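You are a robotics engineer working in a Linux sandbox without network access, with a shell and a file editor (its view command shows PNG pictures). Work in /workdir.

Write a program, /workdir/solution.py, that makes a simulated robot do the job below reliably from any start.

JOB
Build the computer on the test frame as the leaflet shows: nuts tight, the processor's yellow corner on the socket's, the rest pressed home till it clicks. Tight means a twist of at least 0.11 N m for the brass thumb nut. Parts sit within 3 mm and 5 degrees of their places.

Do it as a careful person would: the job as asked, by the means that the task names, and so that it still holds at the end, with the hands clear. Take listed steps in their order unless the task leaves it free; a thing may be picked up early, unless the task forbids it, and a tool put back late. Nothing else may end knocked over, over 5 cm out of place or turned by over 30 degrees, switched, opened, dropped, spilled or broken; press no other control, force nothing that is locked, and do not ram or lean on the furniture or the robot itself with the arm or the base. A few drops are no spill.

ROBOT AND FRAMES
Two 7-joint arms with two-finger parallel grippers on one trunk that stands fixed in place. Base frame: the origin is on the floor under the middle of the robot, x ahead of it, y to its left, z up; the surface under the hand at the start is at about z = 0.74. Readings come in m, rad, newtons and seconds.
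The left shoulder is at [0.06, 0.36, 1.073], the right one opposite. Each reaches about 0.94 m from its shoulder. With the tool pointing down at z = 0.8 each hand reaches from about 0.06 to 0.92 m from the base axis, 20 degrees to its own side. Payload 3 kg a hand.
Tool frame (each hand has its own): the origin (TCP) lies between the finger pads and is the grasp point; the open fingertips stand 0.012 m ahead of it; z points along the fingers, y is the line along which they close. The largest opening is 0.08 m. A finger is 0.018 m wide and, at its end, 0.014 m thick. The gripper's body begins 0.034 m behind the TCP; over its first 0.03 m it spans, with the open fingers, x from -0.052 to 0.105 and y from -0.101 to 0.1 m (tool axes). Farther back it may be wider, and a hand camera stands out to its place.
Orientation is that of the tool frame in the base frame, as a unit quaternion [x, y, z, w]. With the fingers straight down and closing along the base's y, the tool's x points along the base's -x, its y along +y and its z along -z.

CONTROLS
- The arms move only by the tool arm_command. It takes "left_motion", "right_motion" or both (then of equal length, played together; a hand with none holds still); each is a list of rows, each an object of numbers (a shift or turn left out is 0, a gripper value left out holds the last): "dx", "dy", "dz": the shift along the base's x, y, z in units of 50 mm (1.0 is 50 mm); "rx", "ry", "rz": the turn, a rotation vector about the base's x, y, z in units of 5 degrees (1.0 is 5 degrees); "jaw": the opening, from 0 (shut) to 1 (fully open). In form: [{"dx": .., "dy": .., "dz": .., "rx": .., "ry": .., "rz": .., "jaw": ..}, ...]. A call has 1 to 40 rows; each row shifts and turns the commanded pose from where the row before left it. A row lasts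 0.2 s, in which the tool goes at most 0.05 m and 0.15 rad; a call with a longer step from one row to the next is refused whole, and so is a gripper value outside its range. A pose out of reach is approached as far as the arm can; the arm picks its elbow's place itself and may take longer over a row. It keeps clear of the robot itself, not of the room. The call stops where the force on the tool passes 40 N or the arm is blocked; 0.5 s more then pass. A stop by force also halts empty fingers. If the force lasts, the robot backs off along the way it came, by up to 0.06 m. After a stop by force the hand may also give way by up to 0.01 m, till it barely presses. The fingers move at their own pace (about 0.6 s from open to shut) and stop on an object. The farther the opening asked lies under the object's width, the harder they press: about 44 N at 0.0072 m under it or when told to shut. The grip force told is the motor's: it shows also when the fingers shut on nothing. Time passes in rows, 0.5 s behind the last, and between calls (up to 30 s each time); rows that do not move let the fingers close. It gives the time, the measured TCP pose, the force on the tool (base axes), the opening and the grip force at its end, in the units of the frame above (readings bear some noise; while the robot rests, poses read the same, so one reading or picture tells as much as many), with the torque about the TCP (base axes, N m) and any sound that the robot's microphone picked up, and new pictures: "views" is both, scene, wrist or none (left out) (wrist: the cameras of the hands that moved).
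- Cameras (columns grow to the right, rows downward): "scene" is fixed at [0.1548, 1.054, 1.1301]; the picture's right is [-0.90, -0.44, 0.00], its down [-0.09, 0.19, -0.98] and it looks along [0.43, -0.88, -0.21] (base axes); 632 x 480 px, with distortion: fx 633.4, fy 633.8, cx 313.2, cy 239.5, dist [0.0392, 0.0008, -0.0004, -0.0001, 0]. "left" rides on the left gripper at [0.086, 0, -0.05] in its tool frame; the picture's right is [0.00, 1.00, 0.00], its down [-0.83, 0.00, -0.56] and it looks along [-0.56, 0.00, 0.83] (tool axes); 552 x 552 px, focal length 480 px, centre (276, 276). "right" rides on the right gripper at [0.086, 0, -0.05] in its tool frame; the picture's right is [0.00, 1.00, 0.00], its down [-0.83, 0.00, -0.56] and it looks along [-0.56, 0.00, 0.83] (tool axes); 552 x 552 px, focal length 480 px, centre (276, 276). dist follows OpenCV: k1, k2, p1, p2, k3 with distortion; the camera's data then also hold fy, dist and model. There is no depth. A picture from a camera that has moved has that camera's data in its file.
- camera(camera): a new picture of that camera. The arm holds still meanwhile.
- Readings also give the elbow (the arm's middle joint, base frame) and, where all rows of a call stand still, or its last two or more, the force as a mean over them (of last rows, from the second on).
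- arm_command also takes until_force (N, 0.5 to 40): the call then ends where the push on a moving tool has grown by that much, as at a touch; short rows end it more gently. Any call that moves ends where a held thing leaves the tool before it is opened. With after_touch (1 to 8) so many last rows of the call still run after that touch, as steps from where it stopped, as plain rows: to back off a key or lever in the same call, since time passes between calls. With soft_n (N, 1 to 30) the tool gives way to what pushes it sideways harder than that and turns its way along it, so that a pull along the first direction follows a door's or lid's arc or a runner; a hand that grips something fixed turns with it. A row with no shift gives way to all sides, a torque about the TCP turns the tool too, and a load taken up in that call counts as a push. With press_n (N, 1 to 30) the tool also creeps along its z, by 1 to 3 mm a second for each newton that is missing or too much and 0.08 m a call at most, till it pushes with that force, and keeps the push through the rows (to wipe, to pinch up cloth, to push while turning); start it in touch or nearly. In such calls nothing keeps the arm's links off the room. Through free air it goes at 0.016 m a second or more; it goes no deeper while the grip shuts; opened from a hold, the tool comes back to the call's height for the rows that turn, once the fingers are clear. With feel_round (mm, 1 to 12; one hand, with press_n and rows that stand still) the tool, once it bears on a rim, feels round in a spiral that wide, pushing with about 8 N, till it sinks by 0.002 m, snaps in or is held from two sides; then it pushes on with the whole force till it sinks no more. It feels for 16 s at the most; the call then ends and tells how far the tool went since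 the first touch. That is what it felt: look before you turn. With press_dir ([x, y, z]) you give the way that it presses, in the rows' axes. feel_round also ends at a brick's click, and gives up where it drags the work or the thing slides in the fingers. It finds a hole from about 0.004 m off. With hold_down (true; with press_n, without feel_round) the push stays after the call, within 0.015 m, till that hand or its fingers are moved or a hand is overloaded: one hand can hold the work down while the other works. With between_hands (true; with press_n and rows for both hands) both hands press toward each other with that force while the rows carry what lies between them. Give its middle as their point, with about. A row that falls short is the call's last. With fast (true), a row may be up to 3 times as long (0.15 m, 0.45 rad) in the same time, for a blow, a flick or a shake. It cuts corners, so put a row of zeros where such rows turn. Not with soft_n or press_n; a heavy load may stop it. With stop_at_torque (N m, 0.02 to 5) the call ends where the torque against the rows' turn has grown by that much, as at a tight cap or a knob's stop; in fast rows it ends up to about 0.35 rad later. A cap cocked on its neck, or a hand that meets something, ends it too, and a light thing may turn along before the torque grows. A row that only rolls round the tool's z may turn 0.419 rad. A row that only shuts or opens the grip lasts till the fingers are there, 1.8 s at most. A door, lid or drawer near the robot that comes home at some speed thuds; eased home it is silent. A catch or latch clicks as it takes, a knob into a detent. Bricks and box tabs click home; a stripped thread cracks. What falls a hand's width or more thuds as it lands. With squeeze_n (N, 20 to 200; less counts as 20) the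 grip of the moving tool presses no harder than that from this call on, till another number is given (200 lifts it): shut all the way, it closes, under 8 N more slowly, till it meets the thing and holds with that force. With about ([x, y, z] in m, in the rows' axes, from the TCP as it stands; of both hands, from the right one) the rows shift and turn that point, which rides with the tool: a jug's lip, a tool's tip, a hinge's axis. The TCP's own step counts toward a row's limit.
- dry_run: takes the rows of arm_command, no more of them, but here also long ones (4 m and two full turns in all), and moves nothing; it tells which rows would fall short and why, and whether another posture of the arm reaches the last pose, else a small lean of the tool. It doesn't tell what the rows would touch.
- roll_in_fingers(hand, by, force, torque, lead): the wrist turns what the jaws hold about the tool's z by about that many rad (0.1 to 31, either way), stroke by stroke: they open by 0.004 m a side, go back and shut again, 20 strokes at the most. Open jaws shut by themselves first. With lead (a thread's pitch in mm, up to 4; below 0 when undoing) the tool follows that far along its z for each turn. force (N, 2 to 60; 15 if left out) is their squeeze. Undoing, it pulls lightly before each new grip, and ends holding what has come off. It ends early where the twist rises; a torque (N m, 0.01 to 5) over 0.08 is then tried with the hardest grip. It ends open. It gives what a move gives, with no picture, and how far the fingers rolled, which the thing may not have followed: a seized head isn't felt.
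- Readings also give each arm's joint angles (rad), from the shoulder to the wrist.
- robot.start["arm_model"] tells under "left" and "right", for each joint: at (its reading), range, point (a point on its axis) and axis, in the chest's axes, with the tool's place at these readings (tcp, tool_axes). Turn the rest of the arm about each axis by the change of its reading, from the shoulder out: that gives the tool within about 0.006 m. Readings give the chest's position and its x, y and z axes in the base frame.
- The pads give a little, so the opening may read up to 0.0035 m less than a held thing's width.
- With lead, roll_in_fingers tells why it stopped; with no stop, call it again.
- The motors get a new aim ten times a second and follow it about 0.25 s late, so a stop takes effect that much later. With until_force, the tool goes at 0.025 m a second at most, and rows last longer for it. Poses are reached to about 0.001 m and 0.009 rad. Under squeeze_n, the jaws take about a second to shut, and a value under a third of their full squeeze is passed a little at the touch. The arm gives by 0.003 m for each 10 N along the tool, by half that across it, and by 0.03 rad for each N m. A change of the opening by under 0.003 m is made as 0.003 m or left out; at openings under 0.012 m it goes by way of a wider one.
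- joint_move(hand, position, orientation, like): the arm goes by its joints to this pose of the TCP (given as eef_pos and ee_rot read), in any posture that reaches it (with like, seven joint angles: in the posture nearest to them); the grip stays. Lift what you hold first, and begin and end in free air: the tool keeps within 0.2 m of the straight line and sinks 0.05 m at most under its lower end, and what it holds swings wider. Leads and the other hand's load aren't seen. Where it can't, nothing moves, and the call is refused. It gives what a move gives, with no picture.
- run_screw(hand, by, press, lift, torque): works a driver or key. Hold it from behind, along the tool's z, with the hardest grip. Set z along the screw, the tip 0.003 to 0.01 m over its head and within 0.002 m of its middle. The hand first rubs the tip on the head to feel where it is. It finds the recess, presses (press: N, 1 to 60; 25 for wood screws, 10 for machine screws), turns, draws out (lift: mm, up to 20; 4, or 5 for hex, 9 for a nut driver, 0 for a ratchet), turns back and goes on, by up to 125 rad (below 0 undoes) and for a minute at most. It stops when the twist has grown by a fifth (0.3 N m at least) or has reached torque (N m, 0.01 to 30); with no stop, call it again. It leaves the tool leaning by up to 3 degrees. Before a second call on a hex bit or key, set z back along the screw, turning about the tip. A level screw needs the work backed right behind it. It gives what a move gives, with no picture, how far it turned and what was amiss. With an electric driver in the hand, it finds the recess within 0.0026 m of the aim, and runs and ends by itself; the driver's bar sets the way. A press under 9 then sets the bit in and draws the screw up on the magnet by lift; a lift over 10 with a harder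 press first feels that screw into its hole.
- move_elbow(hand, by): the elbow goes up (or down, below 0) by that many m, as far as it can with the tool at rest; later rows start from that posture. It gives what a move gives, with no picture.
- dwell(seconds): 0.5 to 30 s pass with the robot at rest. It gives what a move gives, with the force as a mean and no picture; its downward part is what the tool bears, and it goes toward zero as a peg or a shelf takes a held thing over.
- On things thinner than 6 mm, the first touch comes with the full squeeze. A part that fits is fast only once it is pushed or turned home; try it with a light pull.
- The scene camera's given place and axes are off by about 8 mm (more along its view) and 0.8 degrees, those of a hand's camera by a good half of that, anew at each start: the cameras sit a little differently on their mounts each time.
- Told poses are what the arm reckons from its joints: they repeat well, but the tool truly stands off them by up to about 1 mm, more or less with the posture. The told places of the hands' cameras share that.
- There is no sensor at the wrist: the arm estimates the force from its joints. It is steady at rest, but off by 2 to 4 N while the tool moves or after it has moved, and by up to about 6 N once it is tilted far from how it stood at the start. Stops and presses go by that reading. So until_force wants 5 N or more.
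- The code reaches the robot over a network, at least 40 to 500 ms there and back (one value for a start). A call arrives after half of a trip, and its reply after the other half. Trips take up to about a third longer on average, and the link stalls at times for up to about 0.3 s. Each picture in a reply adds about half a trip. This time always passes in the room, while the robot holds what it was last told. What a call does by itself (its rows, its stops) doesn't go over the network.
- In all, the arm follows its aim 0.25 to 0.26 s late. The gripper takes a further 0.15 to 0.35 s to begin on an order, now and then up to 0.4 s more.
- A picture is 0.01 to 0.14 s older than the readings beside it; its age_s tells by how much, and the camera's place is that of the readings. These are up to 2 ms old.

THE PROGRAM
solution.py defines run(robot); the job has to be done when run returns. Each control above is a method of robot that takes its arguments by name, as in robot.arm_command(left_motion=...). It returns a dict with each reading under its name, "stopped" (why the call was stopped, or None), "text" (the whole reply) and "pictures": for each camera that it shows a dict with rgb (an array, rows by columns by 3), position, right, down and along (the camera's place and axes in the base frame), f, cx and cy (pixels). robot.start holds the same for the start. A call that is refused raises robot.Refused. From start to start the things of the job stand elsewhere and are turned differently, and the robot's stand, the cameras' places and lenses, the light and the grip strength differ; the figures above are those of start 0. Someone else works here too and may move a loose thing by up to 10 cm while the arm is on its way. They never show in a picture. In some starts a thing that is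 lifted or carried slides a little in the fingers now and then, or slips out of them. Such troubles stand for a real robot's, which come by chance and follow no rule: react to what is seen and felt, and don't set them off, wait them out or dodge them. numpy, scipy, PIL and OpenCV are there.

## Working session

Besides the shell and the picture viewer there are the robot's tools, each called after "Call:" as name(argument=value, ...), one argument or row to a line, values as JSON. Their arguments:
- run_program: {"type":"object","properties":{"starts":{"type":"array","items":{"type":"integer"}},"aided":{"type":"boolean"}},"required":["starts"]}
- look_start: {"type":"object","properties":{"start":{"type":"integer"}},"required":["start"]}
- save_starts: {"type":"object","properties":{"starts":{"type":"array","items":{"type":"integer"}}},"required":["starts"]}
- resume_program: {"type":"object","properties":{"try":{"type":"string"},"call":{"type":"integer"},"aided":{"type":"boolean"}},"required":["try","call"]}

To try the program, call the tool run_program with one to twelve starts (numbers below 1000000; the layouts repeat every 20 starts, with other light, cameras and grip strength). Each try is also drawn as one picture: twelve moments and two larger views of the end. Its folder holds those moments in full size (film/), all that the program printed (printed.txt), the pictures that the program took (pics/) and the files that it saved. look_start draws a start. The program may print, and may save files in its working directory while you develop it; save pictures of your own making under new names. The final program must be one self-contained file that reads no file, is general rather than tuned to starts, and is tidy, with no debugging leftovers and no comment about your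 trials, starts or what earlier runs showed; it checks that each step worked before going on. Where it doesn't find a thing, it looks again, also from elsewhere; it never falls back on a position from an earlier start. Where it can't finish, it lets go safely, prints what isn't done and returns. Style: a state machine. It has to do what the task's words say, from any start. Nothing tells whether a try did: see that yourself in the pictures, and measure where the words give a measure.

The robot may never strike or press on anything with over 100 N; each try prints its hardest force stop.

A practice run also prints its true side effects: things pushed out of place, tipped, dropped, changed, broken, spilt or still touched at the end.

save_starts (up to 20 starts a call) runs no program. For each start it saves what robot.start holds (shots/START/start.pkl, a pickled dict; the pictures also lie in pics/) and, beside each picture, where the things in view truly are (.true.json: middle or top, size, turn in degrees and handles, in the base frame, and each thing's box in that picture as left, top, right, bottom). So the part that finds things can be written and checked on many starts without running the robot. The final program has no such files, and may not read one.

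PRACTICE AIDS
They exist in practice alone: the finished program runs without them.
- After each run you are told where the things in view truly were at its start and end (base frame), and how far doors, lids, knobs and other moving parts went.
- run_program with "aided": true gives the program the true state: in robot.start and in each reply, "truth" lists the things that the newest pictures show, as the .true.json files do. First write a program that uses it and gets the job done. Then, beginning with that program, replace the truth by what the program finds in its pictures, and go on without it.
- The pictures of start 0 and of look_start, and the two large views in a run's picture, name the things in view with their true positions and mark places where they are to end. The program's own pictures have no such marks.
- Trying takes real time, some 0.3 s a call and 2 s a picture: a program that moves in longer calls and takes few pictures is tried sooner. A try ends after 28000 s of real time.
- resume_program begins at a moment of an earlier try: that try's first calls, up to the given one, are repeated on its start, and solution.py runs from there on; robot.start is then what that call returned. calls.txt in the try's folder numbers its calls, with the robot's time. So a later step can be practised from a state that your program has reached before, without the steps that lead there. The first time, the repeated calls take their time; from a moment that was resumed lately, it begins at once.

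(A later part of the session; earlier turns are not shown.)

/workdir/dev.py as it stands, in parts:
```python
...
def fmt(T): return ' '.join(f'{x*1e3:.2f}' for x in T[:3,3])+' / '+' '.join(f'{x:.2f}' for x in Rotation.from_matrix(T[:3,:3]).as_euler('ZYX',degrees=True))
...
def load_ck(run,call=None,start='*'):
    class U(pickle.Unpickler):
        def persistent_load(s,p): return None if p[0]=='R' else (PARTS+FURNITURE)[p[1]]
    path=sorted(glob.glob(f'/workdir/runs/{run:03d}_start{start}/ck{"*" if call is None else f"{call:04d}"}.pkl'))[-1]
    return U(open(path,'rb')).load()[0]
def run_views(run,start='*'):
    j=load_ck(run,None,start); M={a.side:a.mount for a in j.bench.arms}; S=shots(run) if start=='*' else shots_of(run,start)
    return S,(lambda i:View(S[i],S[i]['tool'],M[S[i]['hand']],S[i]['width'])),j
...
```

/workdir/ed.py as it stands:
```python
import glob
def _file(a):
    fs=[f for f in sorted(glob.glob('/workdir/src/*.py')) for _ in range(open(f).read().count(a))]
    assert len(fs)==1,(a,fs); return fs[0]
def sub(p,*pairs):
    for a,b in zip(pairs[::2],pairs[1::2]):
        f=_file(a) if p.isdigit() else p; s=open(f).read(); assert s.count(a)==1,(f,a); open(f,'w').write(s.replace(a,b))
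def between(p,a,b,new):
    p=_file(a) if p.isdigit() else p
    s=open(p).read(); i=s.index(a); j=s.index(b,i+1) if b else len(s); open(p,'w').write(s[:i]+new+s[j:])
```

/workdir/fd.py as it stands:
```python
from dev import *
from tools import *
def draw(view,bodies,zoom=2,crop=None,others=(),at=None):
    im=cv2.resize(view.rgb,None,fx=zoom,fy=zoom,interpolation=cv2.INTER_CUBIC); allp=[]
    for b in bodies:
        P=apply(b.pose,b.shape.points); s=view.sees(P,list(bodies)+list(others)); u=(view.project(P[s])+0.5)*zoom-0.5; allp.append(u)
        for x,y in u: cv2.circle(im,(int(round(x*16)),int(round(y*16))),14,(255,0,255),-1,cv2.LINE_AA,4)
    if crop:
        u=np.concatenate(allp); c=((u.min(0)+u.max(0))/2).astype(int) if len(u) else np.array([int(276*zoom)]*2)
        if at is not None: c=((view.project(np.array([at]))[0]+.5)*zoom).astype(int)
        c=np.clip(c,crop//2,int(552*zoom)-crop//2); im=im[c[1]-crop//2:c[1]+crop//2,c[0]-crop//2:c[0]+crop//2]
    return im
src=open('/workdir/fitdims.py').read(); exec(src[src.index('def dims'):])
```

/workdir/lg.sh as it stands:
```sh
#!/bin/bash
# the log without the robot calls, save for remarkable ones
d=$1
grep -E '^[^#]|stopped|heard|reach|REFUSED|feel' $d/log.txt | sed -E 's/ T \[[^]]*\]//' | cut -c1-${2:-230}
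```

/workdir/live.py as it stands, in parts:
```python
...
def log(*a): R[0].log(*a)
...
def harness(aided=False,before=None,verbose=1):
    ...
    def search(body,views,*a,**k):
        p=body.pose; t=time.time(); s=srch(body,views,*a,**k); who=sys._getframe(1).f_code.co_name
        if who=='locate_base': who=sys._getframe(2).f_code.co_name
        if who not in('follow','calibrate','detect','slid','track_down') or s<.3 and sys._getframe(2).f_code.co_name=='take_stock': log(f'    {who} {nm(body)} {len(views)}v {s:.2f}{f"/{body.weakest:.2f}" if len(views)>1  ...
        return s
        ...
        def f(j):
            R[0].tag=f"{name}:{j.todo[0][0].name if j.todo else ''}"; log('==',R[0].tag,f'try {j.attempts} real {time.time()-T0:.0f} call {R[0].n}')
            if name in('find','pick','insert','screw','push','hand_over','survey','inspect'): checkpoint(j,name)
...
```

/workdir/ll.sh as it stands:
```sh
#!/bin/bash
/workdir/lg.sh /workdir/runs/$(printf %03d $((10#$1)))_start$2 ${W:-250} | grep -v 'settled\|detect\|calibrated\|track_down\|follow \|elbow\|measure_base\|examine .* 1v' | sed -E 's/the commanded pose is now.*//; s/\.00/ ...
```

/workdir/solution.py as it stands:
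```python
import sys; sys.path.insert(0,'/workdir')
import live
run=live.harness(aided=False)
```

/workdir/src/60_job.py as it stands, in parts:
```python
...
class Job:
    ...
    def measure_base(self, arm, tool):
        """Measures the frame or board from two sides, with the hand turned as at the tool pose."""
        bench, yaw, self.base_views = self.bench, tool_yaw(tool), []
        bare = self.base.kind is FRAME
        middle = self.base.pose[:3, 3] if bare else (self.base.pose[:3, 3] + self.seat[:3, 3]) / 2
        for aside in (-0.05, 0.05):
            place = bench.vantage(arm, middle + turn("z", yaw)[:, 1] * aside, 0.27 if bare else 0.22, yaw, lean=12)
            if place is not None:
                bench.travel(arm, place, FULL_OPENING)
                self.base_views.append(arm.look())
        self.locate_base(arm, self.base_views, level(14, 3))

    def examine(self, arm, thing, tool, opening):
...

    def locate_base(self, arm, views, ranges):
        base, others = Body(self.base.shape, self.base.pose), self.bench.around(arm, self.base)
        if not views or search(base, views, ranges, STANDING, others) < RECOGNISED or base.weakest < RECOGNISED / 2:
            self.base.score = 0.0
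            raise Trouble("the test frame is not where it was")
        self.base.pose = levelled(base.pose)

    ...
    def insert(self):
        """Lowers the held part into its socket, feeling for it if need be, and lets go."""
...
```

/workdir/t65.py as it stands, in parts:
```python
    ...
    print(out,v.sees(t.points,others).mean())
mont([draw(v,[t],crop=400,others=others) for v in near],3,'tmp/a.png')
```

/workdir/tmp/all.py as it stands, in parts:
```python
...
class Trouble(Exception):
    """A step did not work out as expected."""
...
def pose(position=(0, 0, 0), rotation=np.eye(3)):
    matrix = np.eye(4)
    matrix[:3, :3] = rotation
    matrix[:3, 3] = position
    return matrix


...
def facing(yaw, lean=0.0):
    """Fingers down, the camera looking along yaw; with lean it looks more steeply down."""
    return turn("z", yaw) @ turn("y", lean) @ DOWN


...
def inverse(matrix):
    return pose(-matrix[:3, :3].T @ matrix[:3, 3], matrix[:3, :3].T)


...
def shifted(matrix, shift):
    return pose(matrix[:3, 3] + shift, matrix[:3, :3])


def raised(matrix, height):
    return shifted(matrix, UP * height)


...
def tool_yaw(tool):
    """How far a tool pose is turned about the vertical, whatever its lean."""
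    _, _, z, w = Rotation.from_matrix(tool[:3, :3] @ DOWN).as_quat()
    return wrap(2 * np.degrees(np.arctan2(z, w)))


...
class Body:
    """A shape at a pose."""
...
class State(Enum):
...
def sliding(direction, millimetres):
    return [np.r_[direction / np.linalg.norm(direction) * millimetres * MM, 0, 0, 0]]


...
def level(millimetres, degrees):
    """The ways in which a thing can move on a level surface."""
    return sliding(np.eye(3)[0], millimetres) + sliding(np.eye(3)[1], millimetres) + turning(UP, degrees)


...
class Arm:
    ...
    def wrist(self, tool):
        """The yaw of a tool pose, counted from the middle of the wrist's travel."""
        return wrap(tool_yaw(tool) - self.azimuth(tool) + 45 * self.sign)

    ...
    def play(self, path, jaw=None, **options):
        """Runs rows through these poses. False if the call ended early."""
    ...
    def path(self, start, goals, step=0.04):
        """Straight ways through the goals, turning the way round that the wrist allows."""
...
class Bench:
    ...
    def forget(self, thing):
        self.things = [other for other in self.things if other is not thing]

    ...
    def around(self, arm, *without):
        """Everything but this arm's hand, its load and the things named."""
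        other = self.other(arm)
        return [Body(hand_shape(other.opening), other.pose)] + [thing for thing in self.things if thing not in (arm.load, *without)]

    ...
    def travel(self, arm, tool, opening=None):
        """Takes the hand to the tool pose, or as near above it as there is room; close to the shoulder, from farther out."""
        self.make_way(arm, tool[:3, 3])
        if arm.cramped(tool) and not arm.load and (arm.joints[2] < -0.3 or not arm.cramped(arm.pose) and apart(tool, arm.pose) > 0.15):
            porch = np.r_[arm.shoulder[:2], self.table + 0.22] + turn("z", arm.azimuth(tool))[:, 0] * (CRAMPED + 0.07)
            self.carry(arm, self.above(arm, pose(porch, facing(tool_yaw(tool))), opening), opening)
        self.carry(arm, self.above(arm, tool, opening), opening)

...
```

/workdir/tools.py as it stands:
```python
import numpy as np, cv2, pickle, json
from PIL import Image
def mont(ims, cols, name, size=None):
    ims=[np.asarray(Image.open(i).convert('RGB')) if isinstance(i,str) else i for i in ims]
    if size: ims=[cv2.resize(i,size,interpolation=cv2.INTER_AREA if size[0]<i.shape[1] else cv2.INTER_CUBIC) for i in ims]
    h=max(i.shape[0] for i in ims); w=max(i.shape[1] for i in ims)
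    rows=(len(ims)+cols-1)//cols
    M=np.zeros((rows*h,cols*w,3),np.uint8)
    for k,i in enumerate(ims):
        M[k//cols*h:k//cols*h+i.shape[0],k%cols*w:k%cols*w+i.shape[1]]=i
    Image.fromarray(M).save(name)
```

```bash
cd /workdir && export OMP_NUM_THREADS=1 && python3 - <<'E'
from ed import *
sub('60','''        self.locate_base(arm, self.base_views, level(14, 3))
''','''        self.locate_base(arm, self.base_views, level(14, 3), level(2, 0.3) + sliding(UP, 5))
''','''    def locate_base(self, arm, views, ranges):
        base, others = Body(self.base.shape, self.base.pose), self.bench.around(arm, self.base)
        if not views or search(base, views, ranges, STANDING, others) < RECOGNISED or base.weakest < RECOGNISED / 2:
''','''    def locate_base(self, arm, views, *searches):
        base, others = Body(self.base.shape, self.base.pose), self.bench.around(arm, self.base)
        for ranges in searches * bool(views):
            search(base, views, ranges, STANDING, others)
        if base.support < RECOGNISED or base.weakest < RECOGNISED / 2:
''')
E
cat > tb.py <<'E'
from fd import *
S,V,j=run_views(40,213); j=load_ck(40,782,213); arm=j.bench.arms[1]
idx=[i for i,s in enumerate(S) if 782<s['call']<792]; print([(i,S[i]['call'],S[i]['hand']) for i in idx])
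views=[V(i) for i in idx[:2]]
for z in(0,-.002,.005):
    b=Body(j.base.shape,raised(j.base.pose,z)); o=j.bench.around(arm,j.base)[1:]
    for r in (level(14,3),level(2,.3)+sliding(UP,5)):
        t=time.time(); search(b,views,r,STANDING,o); print(fmt(b.pose),b.support,time.time()-t)
E
python3 tb.py
cat > stub_drop3.py <<'E'
import sys,os,re; sys.path.insert(0,'/workdir')
import live
from live import *
start=int(re.search(r'start(\d+)',os.getcwd())[1]); rng=np.random.default_rng(start)
SETS=[[SINK,MEMORY,CARD],[COOLER,POWER,CARD],[PROCESSOR,FAN,MEMORY],[FAN,MEMORY,CARD]]
DROPS=list(SETS[start%4])
ins,choose,fin=Job.insert,Job.choose,Job.finish
def chooser(j):
    st=choose(j)
    j.todo=[t for t in j.todo if t[0] is not NUT]
    return st if j.todo else State.FINISH
def finisher(j):
    if len(j.todo)>1 and j.todo[0][0] is not BOARD and not any(a.load for a in j.bench.arms):
        log('!! GAVE UP',j.todo.pop(0)[0].name); j.part=None; return State.CHOOSE
    return fin(j)
def drop(j):
    b,arm,part=j.bench,j.arm,j.part; kind=part.kind
    if kind not in DROPS: return ins(j)
    DROPS.remove(kind)
    goal=raised(j.base.pose@j.on_base@inverse(arm.grip),(kind.rim+45)*MM)
    s=rng.uniform(0.1,1); T=shifted(goal,(arm.pose[:3,3]-goal[:3,3])*[1,1,0]*(1-s)); way=goal[:3,3]-arm.pose[:3,3]; way[2]=0
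    T=pose(T[:3,3],facing(tool_yaw(arm.pose)+s*(arm.wrist(goal)-arm.wrist(arm.pose)))); b.travel(arm,T)
    arm.load=None; arm.play(arm.path(arm.aim,[shifted(arm.aim,way/np.linalg.norm(way)*.025)],.005),jaw=min(arm.opening+.012,.08))
    b.forget(part); log('DROPPED',kind.name,round(s,2)); raise Trouble('TEST DROP')
Job.insert=drop; Job.choose=chooser; Job.finish=finisher
for f,n in((drop,'insert'),(chooser,'choose'),(finisher,'finish')): f.__name__=n
run=live.harness(aided=False)
E
cp stub_drop3.py solution.py
```

```text
[(160, 785, 'right'), (161, 788, 'right')]
394.13 -173.25 764.05 / -91.71 0.03 -0.03 0.374541112121997 0.7983338832855225
393.91 -174.13 767.05 / -91.88 0.04 -0.04 0.5219473482662479 0.23977971076965332
393.65 -173.28 762.64 / -92.02 -0.06 0.06 0.3754418771830819 0.6766679286956787
393.90 -174.03 767.26 / -91.84 -0.08 0.03 0.5468932350137018 0.2673625946044922
393.90 -173.86 767.72 / -91.87 -0.01 -0.02 0.5191126970019752 0.770097017288208
393.91 -174.01 767.32 / -91.84 -0.06 -0.02 0.5429159862987528 0.22716450691223145
```

Call:
run_program(
  starts=[202,203,204,205,206,208,209,211],
)

```text
start 202: the program ran to its end; ended at 3078 s after 936 calls; force stops 0; side effects: none; picture: runs/041_start202/film.png
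truly, at the start (base frame, m): test frame middle [0.588, 0.04, 0.758], turned -161.0 degrees; mainboard middle [0.554, 0.315, 0.77], turned -93.0 degrees; processor middle [0.501, -0.275, 0.755], turned -97.0 degrees; brass thumb nut middle [0.689, 0.398, 0.752], turned -93.0 degrees; brass thumb nut middle [0.686, 0.343, 0.752], turned -93.0 degrees; brass thumb nut middle [0.682, 0.288, 0.752], turned -93.0 degrees; brass thumb nut middle [0.679, 0.233, 0.752], turned -93.0 degrees; processor heat sink middle [0.492, -0.35, 0.762], turned -97.0 degrees; processor fan middle [0.581, -0.361, 0.751], turned -97.0 degrees; copper chipset cooler middle [0.677, -0.202, 0.752], turned -97.0 degrees; yellow power module middle [0.613, -0.264, 0.75], turned 72.0 degrees; red memory module middle [0.55, -0.176, 0.761], turned -97.0 degrees; red memory module middle [0.545, -0.215, 0.761], turned -97.0 degrees; purple graphics card middle [0.689, -0.335, 0.78], turned -97.0 degrees; black mainboard tray middle [0.585, 0.334, 0.746], turned -93.0 degrees; beige component tray middle [0.592, -0.277, 0.749], turned -97.0 degrees
truly, at the end (base frame, m): test frame middle [0.593, 0.042, 0.758], turned -161.0 degrees; mainboard middle [0.593, 0.042, 0.781], turned -70.0 degrees; processor middle [0.522, -0.433, 0.742], turned 102.0 degrees; brass thumb nut middle [0.689, 0.398, 0.752], turned -93.0 degrees; brass thumb nut middle [0.686, 0.343, 0.752], turned -93.0 degrees; brass thumb nut middle [0.682, 0.288, 0.752], turned -93.0 degrees; brass thumb nut middle [0.679, 0.233, 0.752], turned -93.0 degrees; processor heat sink middle [0.607, 0.068, 0.792], turned -70.0 degrees; processor fan middle [0.607, 0.068, 0.812], turned -160.0 degrees; copper chipset cooler middle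 [0.553, 0.049, 0.775], turned -70.0 degrees; yellow power module middle [0.618, -0.029, 0.783], turned 109.0 degrees; red memory module middle [0.617, 0.017, 0.776], turned -73.0 degrees; red memory module middle [0.545, -0.215, 0.761], turned -97.0 degrees; purple graphics card middle [0.689, -0.335, 0.78], turned -97.0 degrees; beige component tray middle [0.592, -0.277, 0.749], turned -97.0 degrees; black mainboard tray middle [0.585, 0.334, 0.746], turned -93.0 degrees
Fitted: mainboard.
Trouble in insert: TEST DROP.
Trouble in insert: the processor has slipped out.
Trouble in pick: the fingers did not get the processor.
Trouble in pick: the processor is not where it was.
Trouble in pick: the fingers met something on their way to the processor.
Trouble in pick: the fingers did not get the processor.
Trouble in pick: the fingers did not get the processor.
Trouble in pick: the fingers did not get the processor.
Trouble in pick: the fingers did not get the processor.
Trouble in pick: the fingers did not get the processor.
Fitted: chipset cooler.
Fitted: heat sink.
Trouble in insert: TEST DROP.
Trouble in insert: the right hand was stopped on its way.
Fitted: fan.
Fitted: power module.
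Trouble in insert: TEST DROP.
Trouble in pick: the fingers did not get the memory module.
Trouble in pick: the fingers did not get the memory module.
Trouble in pick: the fingers did not get the memory module.
Trouble in set_aside: there is no place to lay the memory module down.
Trouble in set_aside: there is no place to lay the memory module down.
Trouble in set_aside: there is no place to lay the memory module down.
Trouble in set_aside: there is no place to lay the memory module down.
Trouble in set_aside: there is no place to lay the memory module down.
Trouble in set_aside: there is no place to lay the memory module down.
Trouble in set_aside: there is no place to lay the memory module down.
Not done: memory module, memory module, graphics card.

start 203: the program ran to its end; ended at 1539 s after 590 calls; force stops 1, the hardest at 40 N; side effects: none; picture: runs/041_start203/film.png
truly, at the start (base frame, m): test frame middle [0.483, -0.066, 0.758], turned -78.0 degrees; mainboard middle [0.429, 0.279, 0.77], turned 166.0 degrees; processor middle [0.386, -0.349, 0.755], turned -91.0 degrees; brass thumb nut middle [0.596, 0.288, 0.752], turned -95.0 degrees; brass thumb nut middle [0.591, 0.234, 0.752], turned -95.0 degrees; brass thumb nut middle [0.586, 0.179, 0.752], turned -95.0 degrees; brass thumb nut middle [0.581, 0.124, 0.752], turned -95.0 degrees; processor heat sink middle [0.386, -0.424, 0.762], turned -91.0 degrees; processor fan middle [0.476, -0.426, 0.751], turned -91.0 degrees; copper chipset cooler middle [0.554, -0.257, 0.752], turned -91.0 degrees; yellow power module middle [0.472, -0.351, 0.761], turned -91.0 degrees; red memory module middle [0.424, -0.245, 0.761], turned -91.0 degrees; red memory module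 middle [0.424, -0.285, 0.761], turned -91.0 degrees; purple graphics card middle [0.58, -0.388, 0.78], turned -91.0 degrees; black mainboard tray middle [0.49, 0.228, 0.746], turned -95.0 degrees; beige component tray middle [0.478, -0.341, 0.749], turned -91.0 degrees
truly, at the end (base frame, m): test frame middle [0.483, -0.066, 0.758], turned -78.0 degrees; mainboard middle [0.483, -0.066, 0.781], turned -78.0 degrees; processor middle [0.5, -0.042, 0.771], turned -78.0 degrees; brass thumb nut middle [0.596, 0.288, 0.752], turned -95.0 degrees; brass thumb nut middle [0.591, 0.234, 0.752], turned -95.0 degrees; brass thumb nut middle [0.586, 0.179, 0.752], turned -95.0 degrees; brass thumb nut middle [0.581, 0.124, 0.752], turned -95.0 degrees; processor heat sink middle [0.5, -0.042, 0.792], turned -78.0 degrees; processor fan middle [0.5, -0.042, 0.812], turned -78.0 degrees; copper chipset cooler middle [0.443, -0.054, 0.775], turned 102.0 degrees; yellow power module middle [0.498, -0.14, 0.783], turned -78.0 degrees; red memory module middle [0.47, -0.201, 0.754], turned -91.0 degrees; red memory module middle [0.424, -0.285, 0.761], turned -91.0 degrees; purple graphics card middle [0.58, -0.388, 0.78], turned -91.0 degrees; black mainboard tray middle [0.49, 0.228, 0.746], turned -95.0 degrees; beige component tray middle [0.478, -0.341, 0.749], turned -91.0 degrees
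Fitted: mainboard.
Trouble in insert: the right hand was stopped on its way.
Trouble in insert: the left hand was stopped on its way.
Trouble in pick: the fingers did not get the processor.
Trouble in pick: the fingers did not get the processor.
Trouble in pick: the fingers did not get the processor.
Fitted: processor.
Fitted: chipset cooler.
Fitted: heat sink.
Trouble in insert: TEST DROP.
Fitted: fan.
Fitted: power module.
Trouble in insert: TEST DROP.
Trouble in set_aside: there is no place to lay the memory module down.
Trouble in set_aside: there is no place to lay the memory module down.
Trouble in set_aside: there is no place to lay the memory module down.
Trouble in set_aside: there is no place to lay the memory module down.
Trouble in set_aside: there is no place to lay the memory module down.
Trouble in set_aside: there is no place to lay the memory module down.
Trouble in set_aside: there is no place to lay the memory module down.
Trouble in set_aside: there is no place to lay the memory module down.
Trouble in set_aside: there is no place to lay the memory module down.
Trouble in set_aside: there is no place to lay the memory module down.
Not done: memory module, memory module, graphics card.

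start 204: the simulator could not run this start; take another

start 205: the program ran to its end; ended at 4075 s after 1124 calls; force stops 3, the hardest at 40 N; side effects: tc card on the floor; picture: runs/041_start205/film.png
truly, at the start (base frame, m): test frame middle [0.417, -0.122, 0.758], turned 169.0 degrees; mainboard middle [0.405, 0.148, 0.77], turned -93.0 degrees; processor middle [0.357, -0.412, 0.755], turned -91.0 degrees; brass thumb nut middle [0.539, 0.232, 0.752], turned -93.0 degrees; brass thumb nut middle [0.536, 0.177, 0.752], turned -93.0 degrees; brass thumb nut middle [0.534, 0.122, 0.752], turned -93.0 degrees; brass thumb nut middle [0.531, 0.067, 0.752], turned -93.0 degrees; processor heat sink middle [0.356, -0.487, 0.762], turned -91.0 degrees; processor fan middle [0.446, -0.488, 0.751], turned -91.0 degrees; copper chipset cooler middle [0.524, -0.319, 0.752], turned -91.0 degrees; yellow power module middle [0.443, -0.413, 0.761], turned -91.0 degrees; red memory module middle [0.394, -0.307, 0.761], turned -91.0 degrees; red memory module middle [0.394, -0.347, 0.761], turned -91.0 degrees; purple graphics card middle [0.55, -0.45, 0.78], turned -91.0 degrees; beige component tray middle [0.448, -0.403, 0.749], turned -91.0 degrees; black mainboard tray middle [0.436, 0.167, 0.746], turned -93.0 degrees
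truly, at the end (base frame, m): test frame middle [0.417, -0.122, 0.758], turned 169.0 degrees; mainboard middle [0.417, -0.122, 0.781], turned -102.0 degrees; brass thumb nut middle [0.539, 0.232, 0.752], turned -93.0 degrees; brass thumb nut middle [0.536, 0.177, 0.752], turned -93.0 degrees; brass thumb nut middle [0.534, 0.122, 0.752], turned -93.0 degrees; brass thumb nut middle [0.531, 0.067, 0.752], turned -93.0 degrees; processor heat sink middle [0.442, -0.107, 0.792], turned -102.0 degrees; processor fan middle [0.442, -0.107, 0.812], turned -102.0 degrees; copper chipset cooler middle [0.386, -0.095, 0.775], turned 79.0 degrees; yellow power module middle [0.402, -0.197, 0.784], turned -101.0 degrees; red memory module middle [0.422, -0.155, 0.784], turned -102.0 degrees; red memory module middle [0.418, -0.175, 0.783], turned -102.0 degrees; black mainboard tray middle [0.436, 0.167, 0.746], turned -93.0 degrees; beige component tray middle [0.448, -0.403, 0.749], turned -91.0 degrees
Fitted: mainboard.
Fitted: processor.
Trouble in insert: TEST DROP.
Fitted: chipset cooler.
Fitted: heat sink.
Trouble in insert: the right hand was stopped on its way.
Fitted: fan.
Trouble in insert: TEST DROP.
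Trouble in set_aside: the right hand was stopped on its way.
Trouble in pick: the power module is not where it was.
Fitted: power module.
Fitted: memory module.
Fitted: memory module.
Trouble in insert: TEST DROP.
Trouble in find: the graphics card is not to be found.
Trouble in find: the graphics card is not to be found.
Not done: graphics card.

start 206: the simulator could not run this start; take another

start 208: the simulator could not run this start; take another

start 209: the program ran to its end; ended at 3159 s after 967 calls; force stops 0; side effects: none; picture: runs/041_start209/film.png
truly, at the start (base frame, m): test frame middle [0.443, -0.018, 0.758], turned 77.0 degrees; mainboard middle [0.39, 0.306, 0.77], turned 157.0 degrees; processor middle [0.362, -0.307, 0.755], turned -89.0 degrees; brass thumb nut middle [0.554, 0.359, 0.752], turned -93.0 degrees; brass thumb nut middle [0.551, 0.304, 0.752], turned -93.0 degrees; brass thumb nut middle [0.549, 0.249, 0.752], turned -93.0 degrees; brass thumb nut middle [0.546, 0.194, 0.752], turned -93.0 degrees; processor heat sink middle [0.364, -0.382, 0.762], turned -89.0 degrees; processor fan middle [0.454, -0.381, 0.751], turned -89.0 degrees; copper chipset cooler middle [0.527, -0.21, 0.752], turned -89.0 degrees; yellow power module middle [0.448, -0.306, 0.761], turned -89.0 degrees; red memory module middle [0.397, -0.202, 0.761], turned -89.0 degrees; red memory module middle [0.398, -0.242, 0.761], turned -89.0 degrees; purple graphics card middle [0.557, -0.34, 0.78], turned -89.0 degrees; computer leaflet middle [0.732, -0.016, 0.873], turned -89.0 degrees; beige component tray middle [0.453, -0.296, 0.749], turned -89.0 degrees
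truly, at the end (base frame, m): test frame middle [0.443, -0.018, 0.758], turned 77.0 degrees; mainboard middle [0.443, -0.018, 0.781], turned -103.0 degrees; brass thumb nut middle [0.554, 0.359, 0.752], turned -93.0 degrees; brass thumb nut middle [0.551, 0.304, 0.752], turned -93.0 degrees; brass thumb nut middle [0.549, 0.249, 0.752], turned -93.0 degrees; brass thumb nut middle [0.546, 0.194, 0.752], turned -93.0 degrees; processor heat sink middle [0.469, -0.004, 0.792], turned -13.0 degrees; processor fan middle [0.469, -0.004, 0.812], turned -103.0 degrees; copper chipset cooler middle [0.5, -0.194, 0.752], turned -163.0 degrees; yellow power module middle [0.427, -0.091, 0.783], turned 77.0 degrees; red memory module middle [0.448, -0.05, 0.784], turned -103.0 degrees; red memory module middle [0.443, -0.072, 0.783], turned -103.0 degrees; purple graphics card middle [0.373, 0.001, 0.803], turned -103.0 degrees; black mainboard tray middle [0.451, 0.293, 0.746], turned -93.0 degrees; beige component tray middle [0.453, -0.296, 0.749], turned -89.0 degrees
Fitted: mainboard.
Fitted: processor.
Trouble in insert: TEST DROP.
Trouble in pick: the chipset cooler is not where it was.
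Trouble in pick: the chipset cooler is not where it was.
Trouble in pick: the chipset cooler is not where it was.
Trouble in pick: the chipset cooler is not where it was.
Trouble in pick: the chipset cooler is not where it was.
Trouble in pick: the chipset cooler is not where it was.
Trouble in pick: the chipset cooler is not where it was.
Trouble in pick: the chipset cooler is not where it was.
Trouble in pick: the chipset cooler is not where it was.
Trouble in pick: the chipset cooler is not where it was.
Fitted: heat sink.
Trouble in pick: the fan is not where it was.
Fitted: fan.
Trouble in insert: TEST DROP.
Fitted: power module.
Fitted: memory module.
Fitted: memory module.
Trouble in insert: TEST DROP.
Fitted: graphics card.
The computer is built.

start 211: the program ran to its end; ended at 2657 s after 856 calls; force stops 1, the hardest at 40 N; side effects: none; picture: runs/041_start211/film.png
truly, at the start (base frame, m): test frame middle [0.505, 0.023, 0.758], turned -91.0 degrees; mainboard middle [0.463, 0.283, 0.77], turned -95.0 degrees; processor middle [0.388, -0.33, 0.755], turned -85.0 degrees; brass thumb nut middle [0.6, 0.361, 0.752], turned -95.0 degrees; brass thumb nut middle [0.596, 0.307, 0.752], turned -95.0 degrees; brass thumb nut middle [0.591, 0.252, 0.752], turned -95.0 degrees; brass thumb nut middle [0.586, 0.197, 0.752], turned -95.0 degrees; processor heat sink middle [0.396, -0.405, 0.762], turned -85.0 degrees; processor fan middle [0.486, -0.396, 0.751], turned -85.0 degrees; copper chipset cooler middle [0.545, -0.22, 0.752], turned -85.0 degrees; yellow power module middle [0.474, -0.322, 0.761], turned -85.0 degrees; red memory module middle [0.414, -0.222, 0.761], turned -85.0 degrees; red memory module middle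 [0.418, -0.262, 0.761], turned -85.0 degrees; purple graphics card middle [0.585, -0.347, 0.78], turned -85.0 degrees; black mainboard tray middle [0.495, 0.3, 0.746], turned -95.0 degrees; beige component tray middle [0.478, -0.312, 0.749], turned -85.0 degrees
truly, at the end (base frame, m): test frame middle [0.505, 0.023, 0.758], turned -91.0 degrees; mainboard middle [0.505, 0.024, 0.781], turned -91.0 degrees; brass thumb nut middle [0.6, 0.361, 0.752], turned -95.0 degrees; brass thumb nut middle [0.596, 0.307, 0.752], turned -95.0 degrees; brass thumb nut middle [0.591, 0.252, 0.752], turned -95.0 degrees; brass thumb nut middle [0.586, 0.197, 0.752], turned -95.0 degrees; processor heat sink middle [0.528, 0.043, 0.792], turned -91.0 degrees; processor fan middle [0.528, 0.043, 0.812], turned -91.0 degrees; copper chipset cooler middle [0.47, 0.044, 0.775], turned 89.0 degrees; yellow power module middle [0.504, -0.051, 0.783], turned -90.0 degrees; red memory module middle [0.462, -0.109, 0.743], turned -105.0 degrees; red memory module middle [0.517, -0.007, 0.783], turned -91.0 degrees; purple graphics card middle [0.366, 0.068, 0.76], turned 131.0 degrees; beige component tray middle [0.478, -0.312, 0.749], turned -85.0 degrees; black mainboard tray middle [0.495, 0.3, 0.746], turned -95.0 degrees
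Fitted: mainboard.
Trouble in insert: the right hand was stopped on its way.
Fitted: processor.
Fitted: chipset cooler.
Fitted: heat sink.
Trouble in insert: TEST DROP.
Fitted: fan.
Fitted: power module.
Trouble in insert: TEST DROP.
Fitted: memory module.
Trouble in pick: no hand can get at the memory module.
Trouble in pick: no hand can get at the memory module.
Trouble in pick: no hand can get at the memory module.
Trouble in pick: no hand can get at the memory module.
Trouble in pick: no hand can get at the memory module.
Trouble in pick: no hand can get at the memory module.
Trouble in pick: no hand can get at the memory module.
Trouble in pick: no hand can get at the memory module.
Trouble in pick: no hand can get at the memory module.
Trouble in pick: no hand can get at the memory module.
Trouble in pick: no hand can get at the memory module.
Trouble in insert: TEST DROP.
Trouble in hand_over: the graphics card is not where it was.
Trouble in hand_over: the graphics card is not where it was.
Trouble in set_aside: there is no place to lay the graphics card down.
Trouble in hand_over: the graphics card is not where it was.
Trouble in hand_over: the graphics card is not where it was.
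Trouble in set_aside: there is no place to lay the graphics card down.
Trouble in hand_over: the graphics card is not where it was.
Trouble in hand_over: the graphics card is not where it was.
Trouble in set_aside: there is no place to lay the graphics card down.
Trouble in hand_over: the graphics card is not where it was.
Trouble in set_aside: there is no place to lay the graphics card down.
Not done: graphics card.
```

```bash
cd /workdir; ls runs | tail -9; for s in 204 206 208; do ls runs/041_start$s | head -5; tail -3 runs/041_start$s/log.txt | cut -c1-250; done; free -m; df -h /workdir | tail -1; dmesg 2>/dev/null | tail -5; cat /sys/fs/cgroup/memory.events /sys/fs/cgroup/memory.peak 2>/dev/null
```

```text
040_start218
041_start202
041_start203
041_start204
041_start205
041_start206
041_start208
041_start209
041_start211
ck0000.pkl
ck0017.pkl
ck0019.pkl
ck0040.pkl
ck0042.pkl
#646 shot 179 right find:graphics card
#647 t=1613 r arm_ motion=10 | 364.5 -280.6 865.5 ypr -20.0 7.7 0.2 F [1.0, 0.8, -1.6] T [0.1, 0.32, -0.12] w 79.4/0
#648 shot 180 right find:graphics card
ck0000.pkl
ck0018.pkl
ck0020.pkl
ck0040.pkl
ck0042.pkl
#305 t=993 r arm_ motion=2 | 379.6 -188.6 957.6 ypr 19.7 8.0 0.1 F [0.5, -1.2, 1.8] T [0.13, -0.03, 0.2] w 79.8/0
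#306 t=996 r arm_ motion=10 | 379.3 -151.1 957.8 ypr -20.2 8.1 0.2 F [1.0, 0.1, 1.1] T [-0.11, 0.04, 0.12] w 79.8/0
#307 shot 102 right find:processor
ck0000.pkl
ck0018.pkl
ck0020.pkl
ck0042.pkl
ck0044.pkl
#590 t=1705 r arm_ motion=2 | 322.2 -325.0 957.5 ypr 20.3 8.2 -0.1 F [0.0, -0.6, 1.7] T [0.03, -0.21, 0.09] w 80.0/0
#591 t=1708 r arm_ motion=10 | 322.6 -288.4 957.3 ypr -20.0 7.9 -0.3 F [-0.9, -0.4, -0.1] T [-0.19, -0.21, 0.06] w 80.0/0
#592 shot 174 right find:memory module
               total        used        free      shared  buff/cache   available
Mem:            3984         412        2665          13        1147        3571
Swap:              0           0           0
/dev/vda        252G   21G   61G  26% /
```

```bash
cd /workdir && for s in 202 203 204 205 206 208 209 211; do echo "$s: $(grep -h BEGIN runs/041_start$s/log.txt) last $(stat -c %y runs/041_start$s/log.txt | cut -c12-19) $(grep -h '^END' runs/041_start$s/log.txt) tracks: $(grep -o '^    track .*' runs/041_start$s/log.txt | grep -o '] [0-9]*s' | tr -d '] s' | tr '\n' ' ')"; done; ls -la --time-style=full-iso runs/041_start204 | tail -5; ls runs/041_start204 | grep -v ck0; cat runs/041_start204/printed.txt | tail; ps aux --sort=-rss | head -5; nproc
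```

```text
202: BEGIN 04:05:33 last 06:44:26 END real 9533 tracks: 521 115 533 130 485 98 414 76 502 136 590 92 927 70 298 95 204 47 270 40 107 82 99 49 95 47 139 28 116 64 100 63 97 54 93 62 
203: BEGIN 04:05:33 last 05:42:43 END real 5829 tracks: 507 112 521 124 478 130 383 100 480 136 174 90 843 98 
204: BEGIN 04:06:19 last 05:25:10  tracks: 142 114 352 197 357 102 258 214 303 217 370 216 182 
205: BEGIN 04:06:19 last 07:10:20 END real 11041 tracks: 279 122 186 87 263 53 293 58 226 66 337 296 301 134 223 226 139 114 118 63 66 130 76 183 105 83 125 95 170 156 148 94 90 101 74 106 63 93 80 53 93 84 46 62 78 46 54 48 79 52 32 81 69 50 43 84 69 63 50 46 60 54 
206: BEGIN 04:06:16 last 05:24:42  tracks: 589 85 567 130 500 75 425 159 514 134 544 71 
208: BEGIN 04:05:35 last 05:24:58  tracks: 583 84 571 132 134 101 121 77 249 76 341 156 328 110 
209: BEGIN 04:05:30 last 06:25:37 END real 8407 tracks: 249 125 130 71 217 109 195 71 188 91 129 80 146 75 194 68 76 89 203 91 229 97 94 126 610 164 55 151 41 150 87 150 71 79 100 156 133 153 105 
211: BEGIN 04:06:19 last 06:32:41 END real 8782 tracks: 602 88 577 116 159 65 235 163 339 183 395 180 249 153 184 122 166 76 127 82 155 96 165 147 200 127 179 93 186 82 83 73 
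-rw-r--r--  1 agent agent   192613 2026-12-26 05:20:45.463942318 +0000 ck0631.pkl
-rw-r--r--  1 agent agent    95399 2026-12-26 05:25:10.001581772 +0000 log.txt
drwxr-xr-x  2 agent agent    20480 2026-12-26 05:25:09.969419571 +0000 pics
-rw-r--r--  1 agent agent      417 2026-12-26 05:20:45.457593653 +0000 printed.txt
-rw-r--r--  1 agent agent     1474 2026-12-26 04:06:17.323784799 +0000 solution.py
log.txt
pics
printed.txt
solution.py
Fitted: heat sink.
Fitted: fan.
Fitted: power module.
Trouble in insert: TEST DROP.
Fitted: memory module.
Fitted: memory module.
Trouble in insert: TEST DROP.
Trouble in pick: no hand can get at the graphics card.
Trouble in pick: no hand can get at the graphics card.
Trouble in pick: no hand can get at the graphics card.
USER       PID %CPU %MEM    VSZ   RSS TTY      STAT START   TIME COMMAND
root         1  0.4  0.3  67548 14768 ?        S<Ll Dec25   4:21 /process_api --firecracker-init --addr 0.0.0.0:2024 --max-ws-buffer-size 32768 --block-local-connections --log-vsock-port 5002 --control-vsock-port 5001 --listen-vsock-port 2024 --tcp-readiness-only --auth-required
agent     8029  0.0  0.1   7112  4216 ?        R    07:15   0:00 ps aux --sort=-rss
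agent      445  0.0  0.0   6076  3592 ?        Ss   Dec25   0:01 bash /dev/fd/3
2
```

```bash
cd /workdir && f(){ ./lg.sh runs/041_start$1 $2 | grep -v "settled\|follow\|detect\|elbow\|move by\|measure_base\|examine .* 1v\|held \|== recover\|== pick"; }; f 202 210 | awk '/== find:processor/{c++} /find:chipset/{d++} c>=1&&d==0' | sed -E 's/ real [0-9]+//; s/\] \[\[.*\] [0-9]+s/] /; s/ d [-0-9. /]+s$//' | cut -c1-170 | awk '!/^    examine/ || NR%2==0'
```

```text
== find:processor try 0 call 79
    calibrated True 7 0.58 587.56 39.19 765.95 / -71.30 0.06 -0.20 mount 3.06 -3.33 -5.36 / 0.31 0.05 -0.26
== find:processor try 0 call 100
    examine processor 2v 0.52/0.50 @ 500.39 -275.22 753.31 / -97.20 0.19 0.17
    grip 0.05 -0.17 -0.29 / -0.29 0.05 0.23 378
    plan processor 0.70 right hold 0.00 0.00 12.40 / 180.00 0.00 0.00 open 49.4 yaw 83 | none | 1.21 right hold 0.00 0.00 12.40 / 180.00 0.00 0.00 open 49.4 yaw 109
== insert:processor try 0 call 117
DROPPED processor 0.41
!! TROUBLE insert TEST DROP
== find:processor try 1 call 119
    track 3 [[ 552. -132.  751.] t25 0.65]  []
    track 6 [[ 552. -132.  752.] t26 0.60]  []
    examine processor 2v 0.46/0.45 @ 551.75 -133.07 749.19 / -96.28 -25.79 -1.25
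    grip -0.01 -0.20 0.08 / -0.02 -0.20 -0.37 341
    plan processor 1.03 right hold 0.00 0.00 12.40 / 180.00 0.00 0.00 open 49.4 yaw 83 | none | 1.27 right hold 0.00 0.00 12.40 / 180.00 0.00 0.00 open 49.4 yaw 109
== insert:processor try 1 call 151
!! TROUBLE insert the processor has slipped out
== find:processor try 2 call 153
    track 3 [[548.  15. 776.] t173 0.38]  []
    track 6 [[549.  15. 775.] t176 0.40]  []
#179 t=503 r arm_ motion=26 | 483.5 65.3 825.5 ypr 107.8 34.3 -1.3 F [-0.7, 3.0, 0.5] w 50.7/0 heard: thud
    examine processor 2v 0.39/0.35 @ 548.49 12.96 781.08 / 18.67 -1.11 175.92
!! TROUBLE pick the fingers did not get the processor
== find:processor try 3 call 189
    track 3 [[512.   2. 790.] t91 0.36]  []
    track 6 [[549.  15. 771.] t158 0.36]  []
    examine processor 2v 0.20/0.16 @ 554.72 11.39 773.42 / 106.54 21.39 174.76
!! TROUBLE pick the processor is not where it was
== find:processor try 4 call 212
    track 3 [[501.  44. 783.] t92 0.36]  []
    track 6 [[549.  16. 777.] t154 0.37]  []
    examine processor 2v 0.32/0.18 @ 550.56 12.60 771.01 / 19.92 -3.85 154.74
#243 t=757 l arm_ motion=9 _force=7 | 554.9 2.7 787.4 ypr -72.6 30.7 -1.7 F [2.2, -1.4, 0.9] w 50.7/0 stopped in row 9 (left hand): the force on the tool changed by as mu
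!! TROUBLE pick the fingers met something on their way to the processor
== find:processor try 5 call 245
    track 3 [[549.  15. 776.] t153 0.38]  []
    track 6 [[545.  13. 775.] t149 0.33]  []
    examine processor 2v 0.31/0.28 @ 546.80 9.91 776.61 / -71.47 -30.45 -179.22
!! TROUBLE pick the fingers did not get the processor
== find:processor try 6 call 278
    track 3 [[501.  38. 792.] t91 0.34]  []
    track 6 [[549.  15. 772.] t157 0.35]  []
    examine processor 2v 0.44/0.28 @ 542.01 13.53 765.74 / -159.63 3.98 -157.44
!! TROUBLE pick the fingers did not get the processor
== find:processor try 7 call 314
    track 3 [[631.  74. 788.] t89 0.36]  []
    track 6 [[557.  13. 770.] t173 0.44]  []
    examine processor 2v 0.40/0.37 @ 552.54 17.52 776.44 / -160.36 6.87 -178.42
!! TROUBLE pick the fingers did not get the processor
== find:processor try 8 call 342
    track 3 [[554.  16. 806.] t148 0.36]  []
    track 6 [[555.  18. 769.] t176 0.51]  []
    examine chipset cooler 2v 0.76/0.76 @ 677.54 -201.91 744.19 / -97.18 0.21 0.16
    grip 0.01 -0.02 -0.40 / -0.06 0.11 0.11 343
    plan chipset cooler 1.29 right hold 0.00 0.00 19.00 / 180.00 -15.00 0.00 open 34.0 yaw 83 | none | none
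== set_aside:processor try 8 call 370
    on seat chipset cooler -186.58 8.01 -25.19 / -27.20 -0.12 -0.08 0.76
== find:processor try 9 call 376
    track 3 [[506.  41. 784.] t91 0.37]  []
    track 6 [[555.  18. 772.] t170 0.43]  []
    examine processor 2v 0.21/0.11 @ 556.48 17.70 777.92 / 21.38 -7.44 173.31
!! TROUBLE pick the fingers did not get the processor
== find:processor try 10 call 405
    track 3 [[508.  34. 787.] t93 0.36]  []
    track 6 [[555.  14. 803.] t150 0.34]  []
    examine processor 2v 0.28/0.22 @ 552.37 8.09 804.85 / -160.65 0.61 -149.74
!! TROUBLE pick the fingers did not get the processor
== finish:processor try 11 call 439
!! GAVE UP processor
== choose:chipset cooler try 11 call 439
```

```bash
cd /workdir && sed -n '/^#149 /,/^#158 /p' runs/041_start202/log.txt | cut -c1-220; cat > tv.py <<'E'
from fd import *
run,st=int(sys.argv[1]),int(sys.argv[2]); S,V,j=run_views(run,st)
calls=eval(sys.argv[3]); idx=[i for i,s in enumerate(S) if s['call'] in calls]; ims=[]
for i in idx[:12]:
    im=cv2.resize(np.asarray(S[i]['rgb']),(460,460),interpolation=cv2.INTER_AREA).copy(); cv2.putText(im,f"#{S[i]['call']} s{i} {S[i]['hand'][0]} {np.round(S[i]['tool'][:3,3]*1e3).astype(int)}",(2,14),0,.5,(255,0,255)); ims.append(im)
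mont(ims,min(4,len(ims)),'tmp/a.png')
E
OMP_NUM_THREADS=1 python3 tv.py 41 202 "range(140,166)"
```

```text
#149 t=378 r arm_ motion=1 | 553.4 -127.8 760.4 ypr 83.6 26.1 1.3 F [-1.3, 3.4, 0.1] T [-0.34, 0.0, 0.03] w 36.3/39
#150 shot 50 right pick:processor
    grip -0.01 -0.20 0.08 / -0.02 -0.20 -0.37 341
#151 t=381 r arm_ motion=6 | 552.5 -127.5 780.0 ypr 83.6 26.1 1.3 F [-1.0, 2.3, -0.7] T [-0.17, 0.02, -0.15] w 28.9/39
    plan processor 1.03 right hold 0.00 0.00 12.40 / 180.00 0.00 0.00 open 49.4 yaw 83 | none | 1.27 right hold 0.00 0.00 12.40 / 180.00 0.00 0.00 open 49.4 yaw 109
== insert:processor try 1 real 1034 call 151
#152 t=384 r arm_ motion=13 | 601.5 64.7 829.4 ypr 108.3 0.2 0.0 F [-1.6, 0.4, 0.7] T [-0.02, -0.06, -0.03] w 28.9/39
#153 shot 51 right insert:processor
!! TROUBLE insert the processor has slipped out
== recover:processor try 2 real 1038 call 153
== find:processor try 2 real 1038 call 153
#154 t=390 r arm_ motion=22 | 499.4 -355.5 979.8 ypr 0.0 0.3 0.2 F [0.3, 1.7, 1.5] T [-0.22, 0.1, -0.06] w 28.9/39
#155 t=394 l arm_ motion=17 | 639.6 85.5 979.5 ypr 30.2 34.1 -0.1 F [-0.8, -1.7, -2.1] T [0.1, 0.08, -0.16] w 79.9/0
#156 shot 52 left find:processor
    detect processor [] 4.1s
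#157 t=400 l arm_ motion=10 | 622.6 64.2 963.2 ypr 0.2 28.2 -0.1 F [1.0, -1.7, 0.3] T [0.21, 0.12, 0.05] w 79.9/0
#158 shot 53 left find:processor
```

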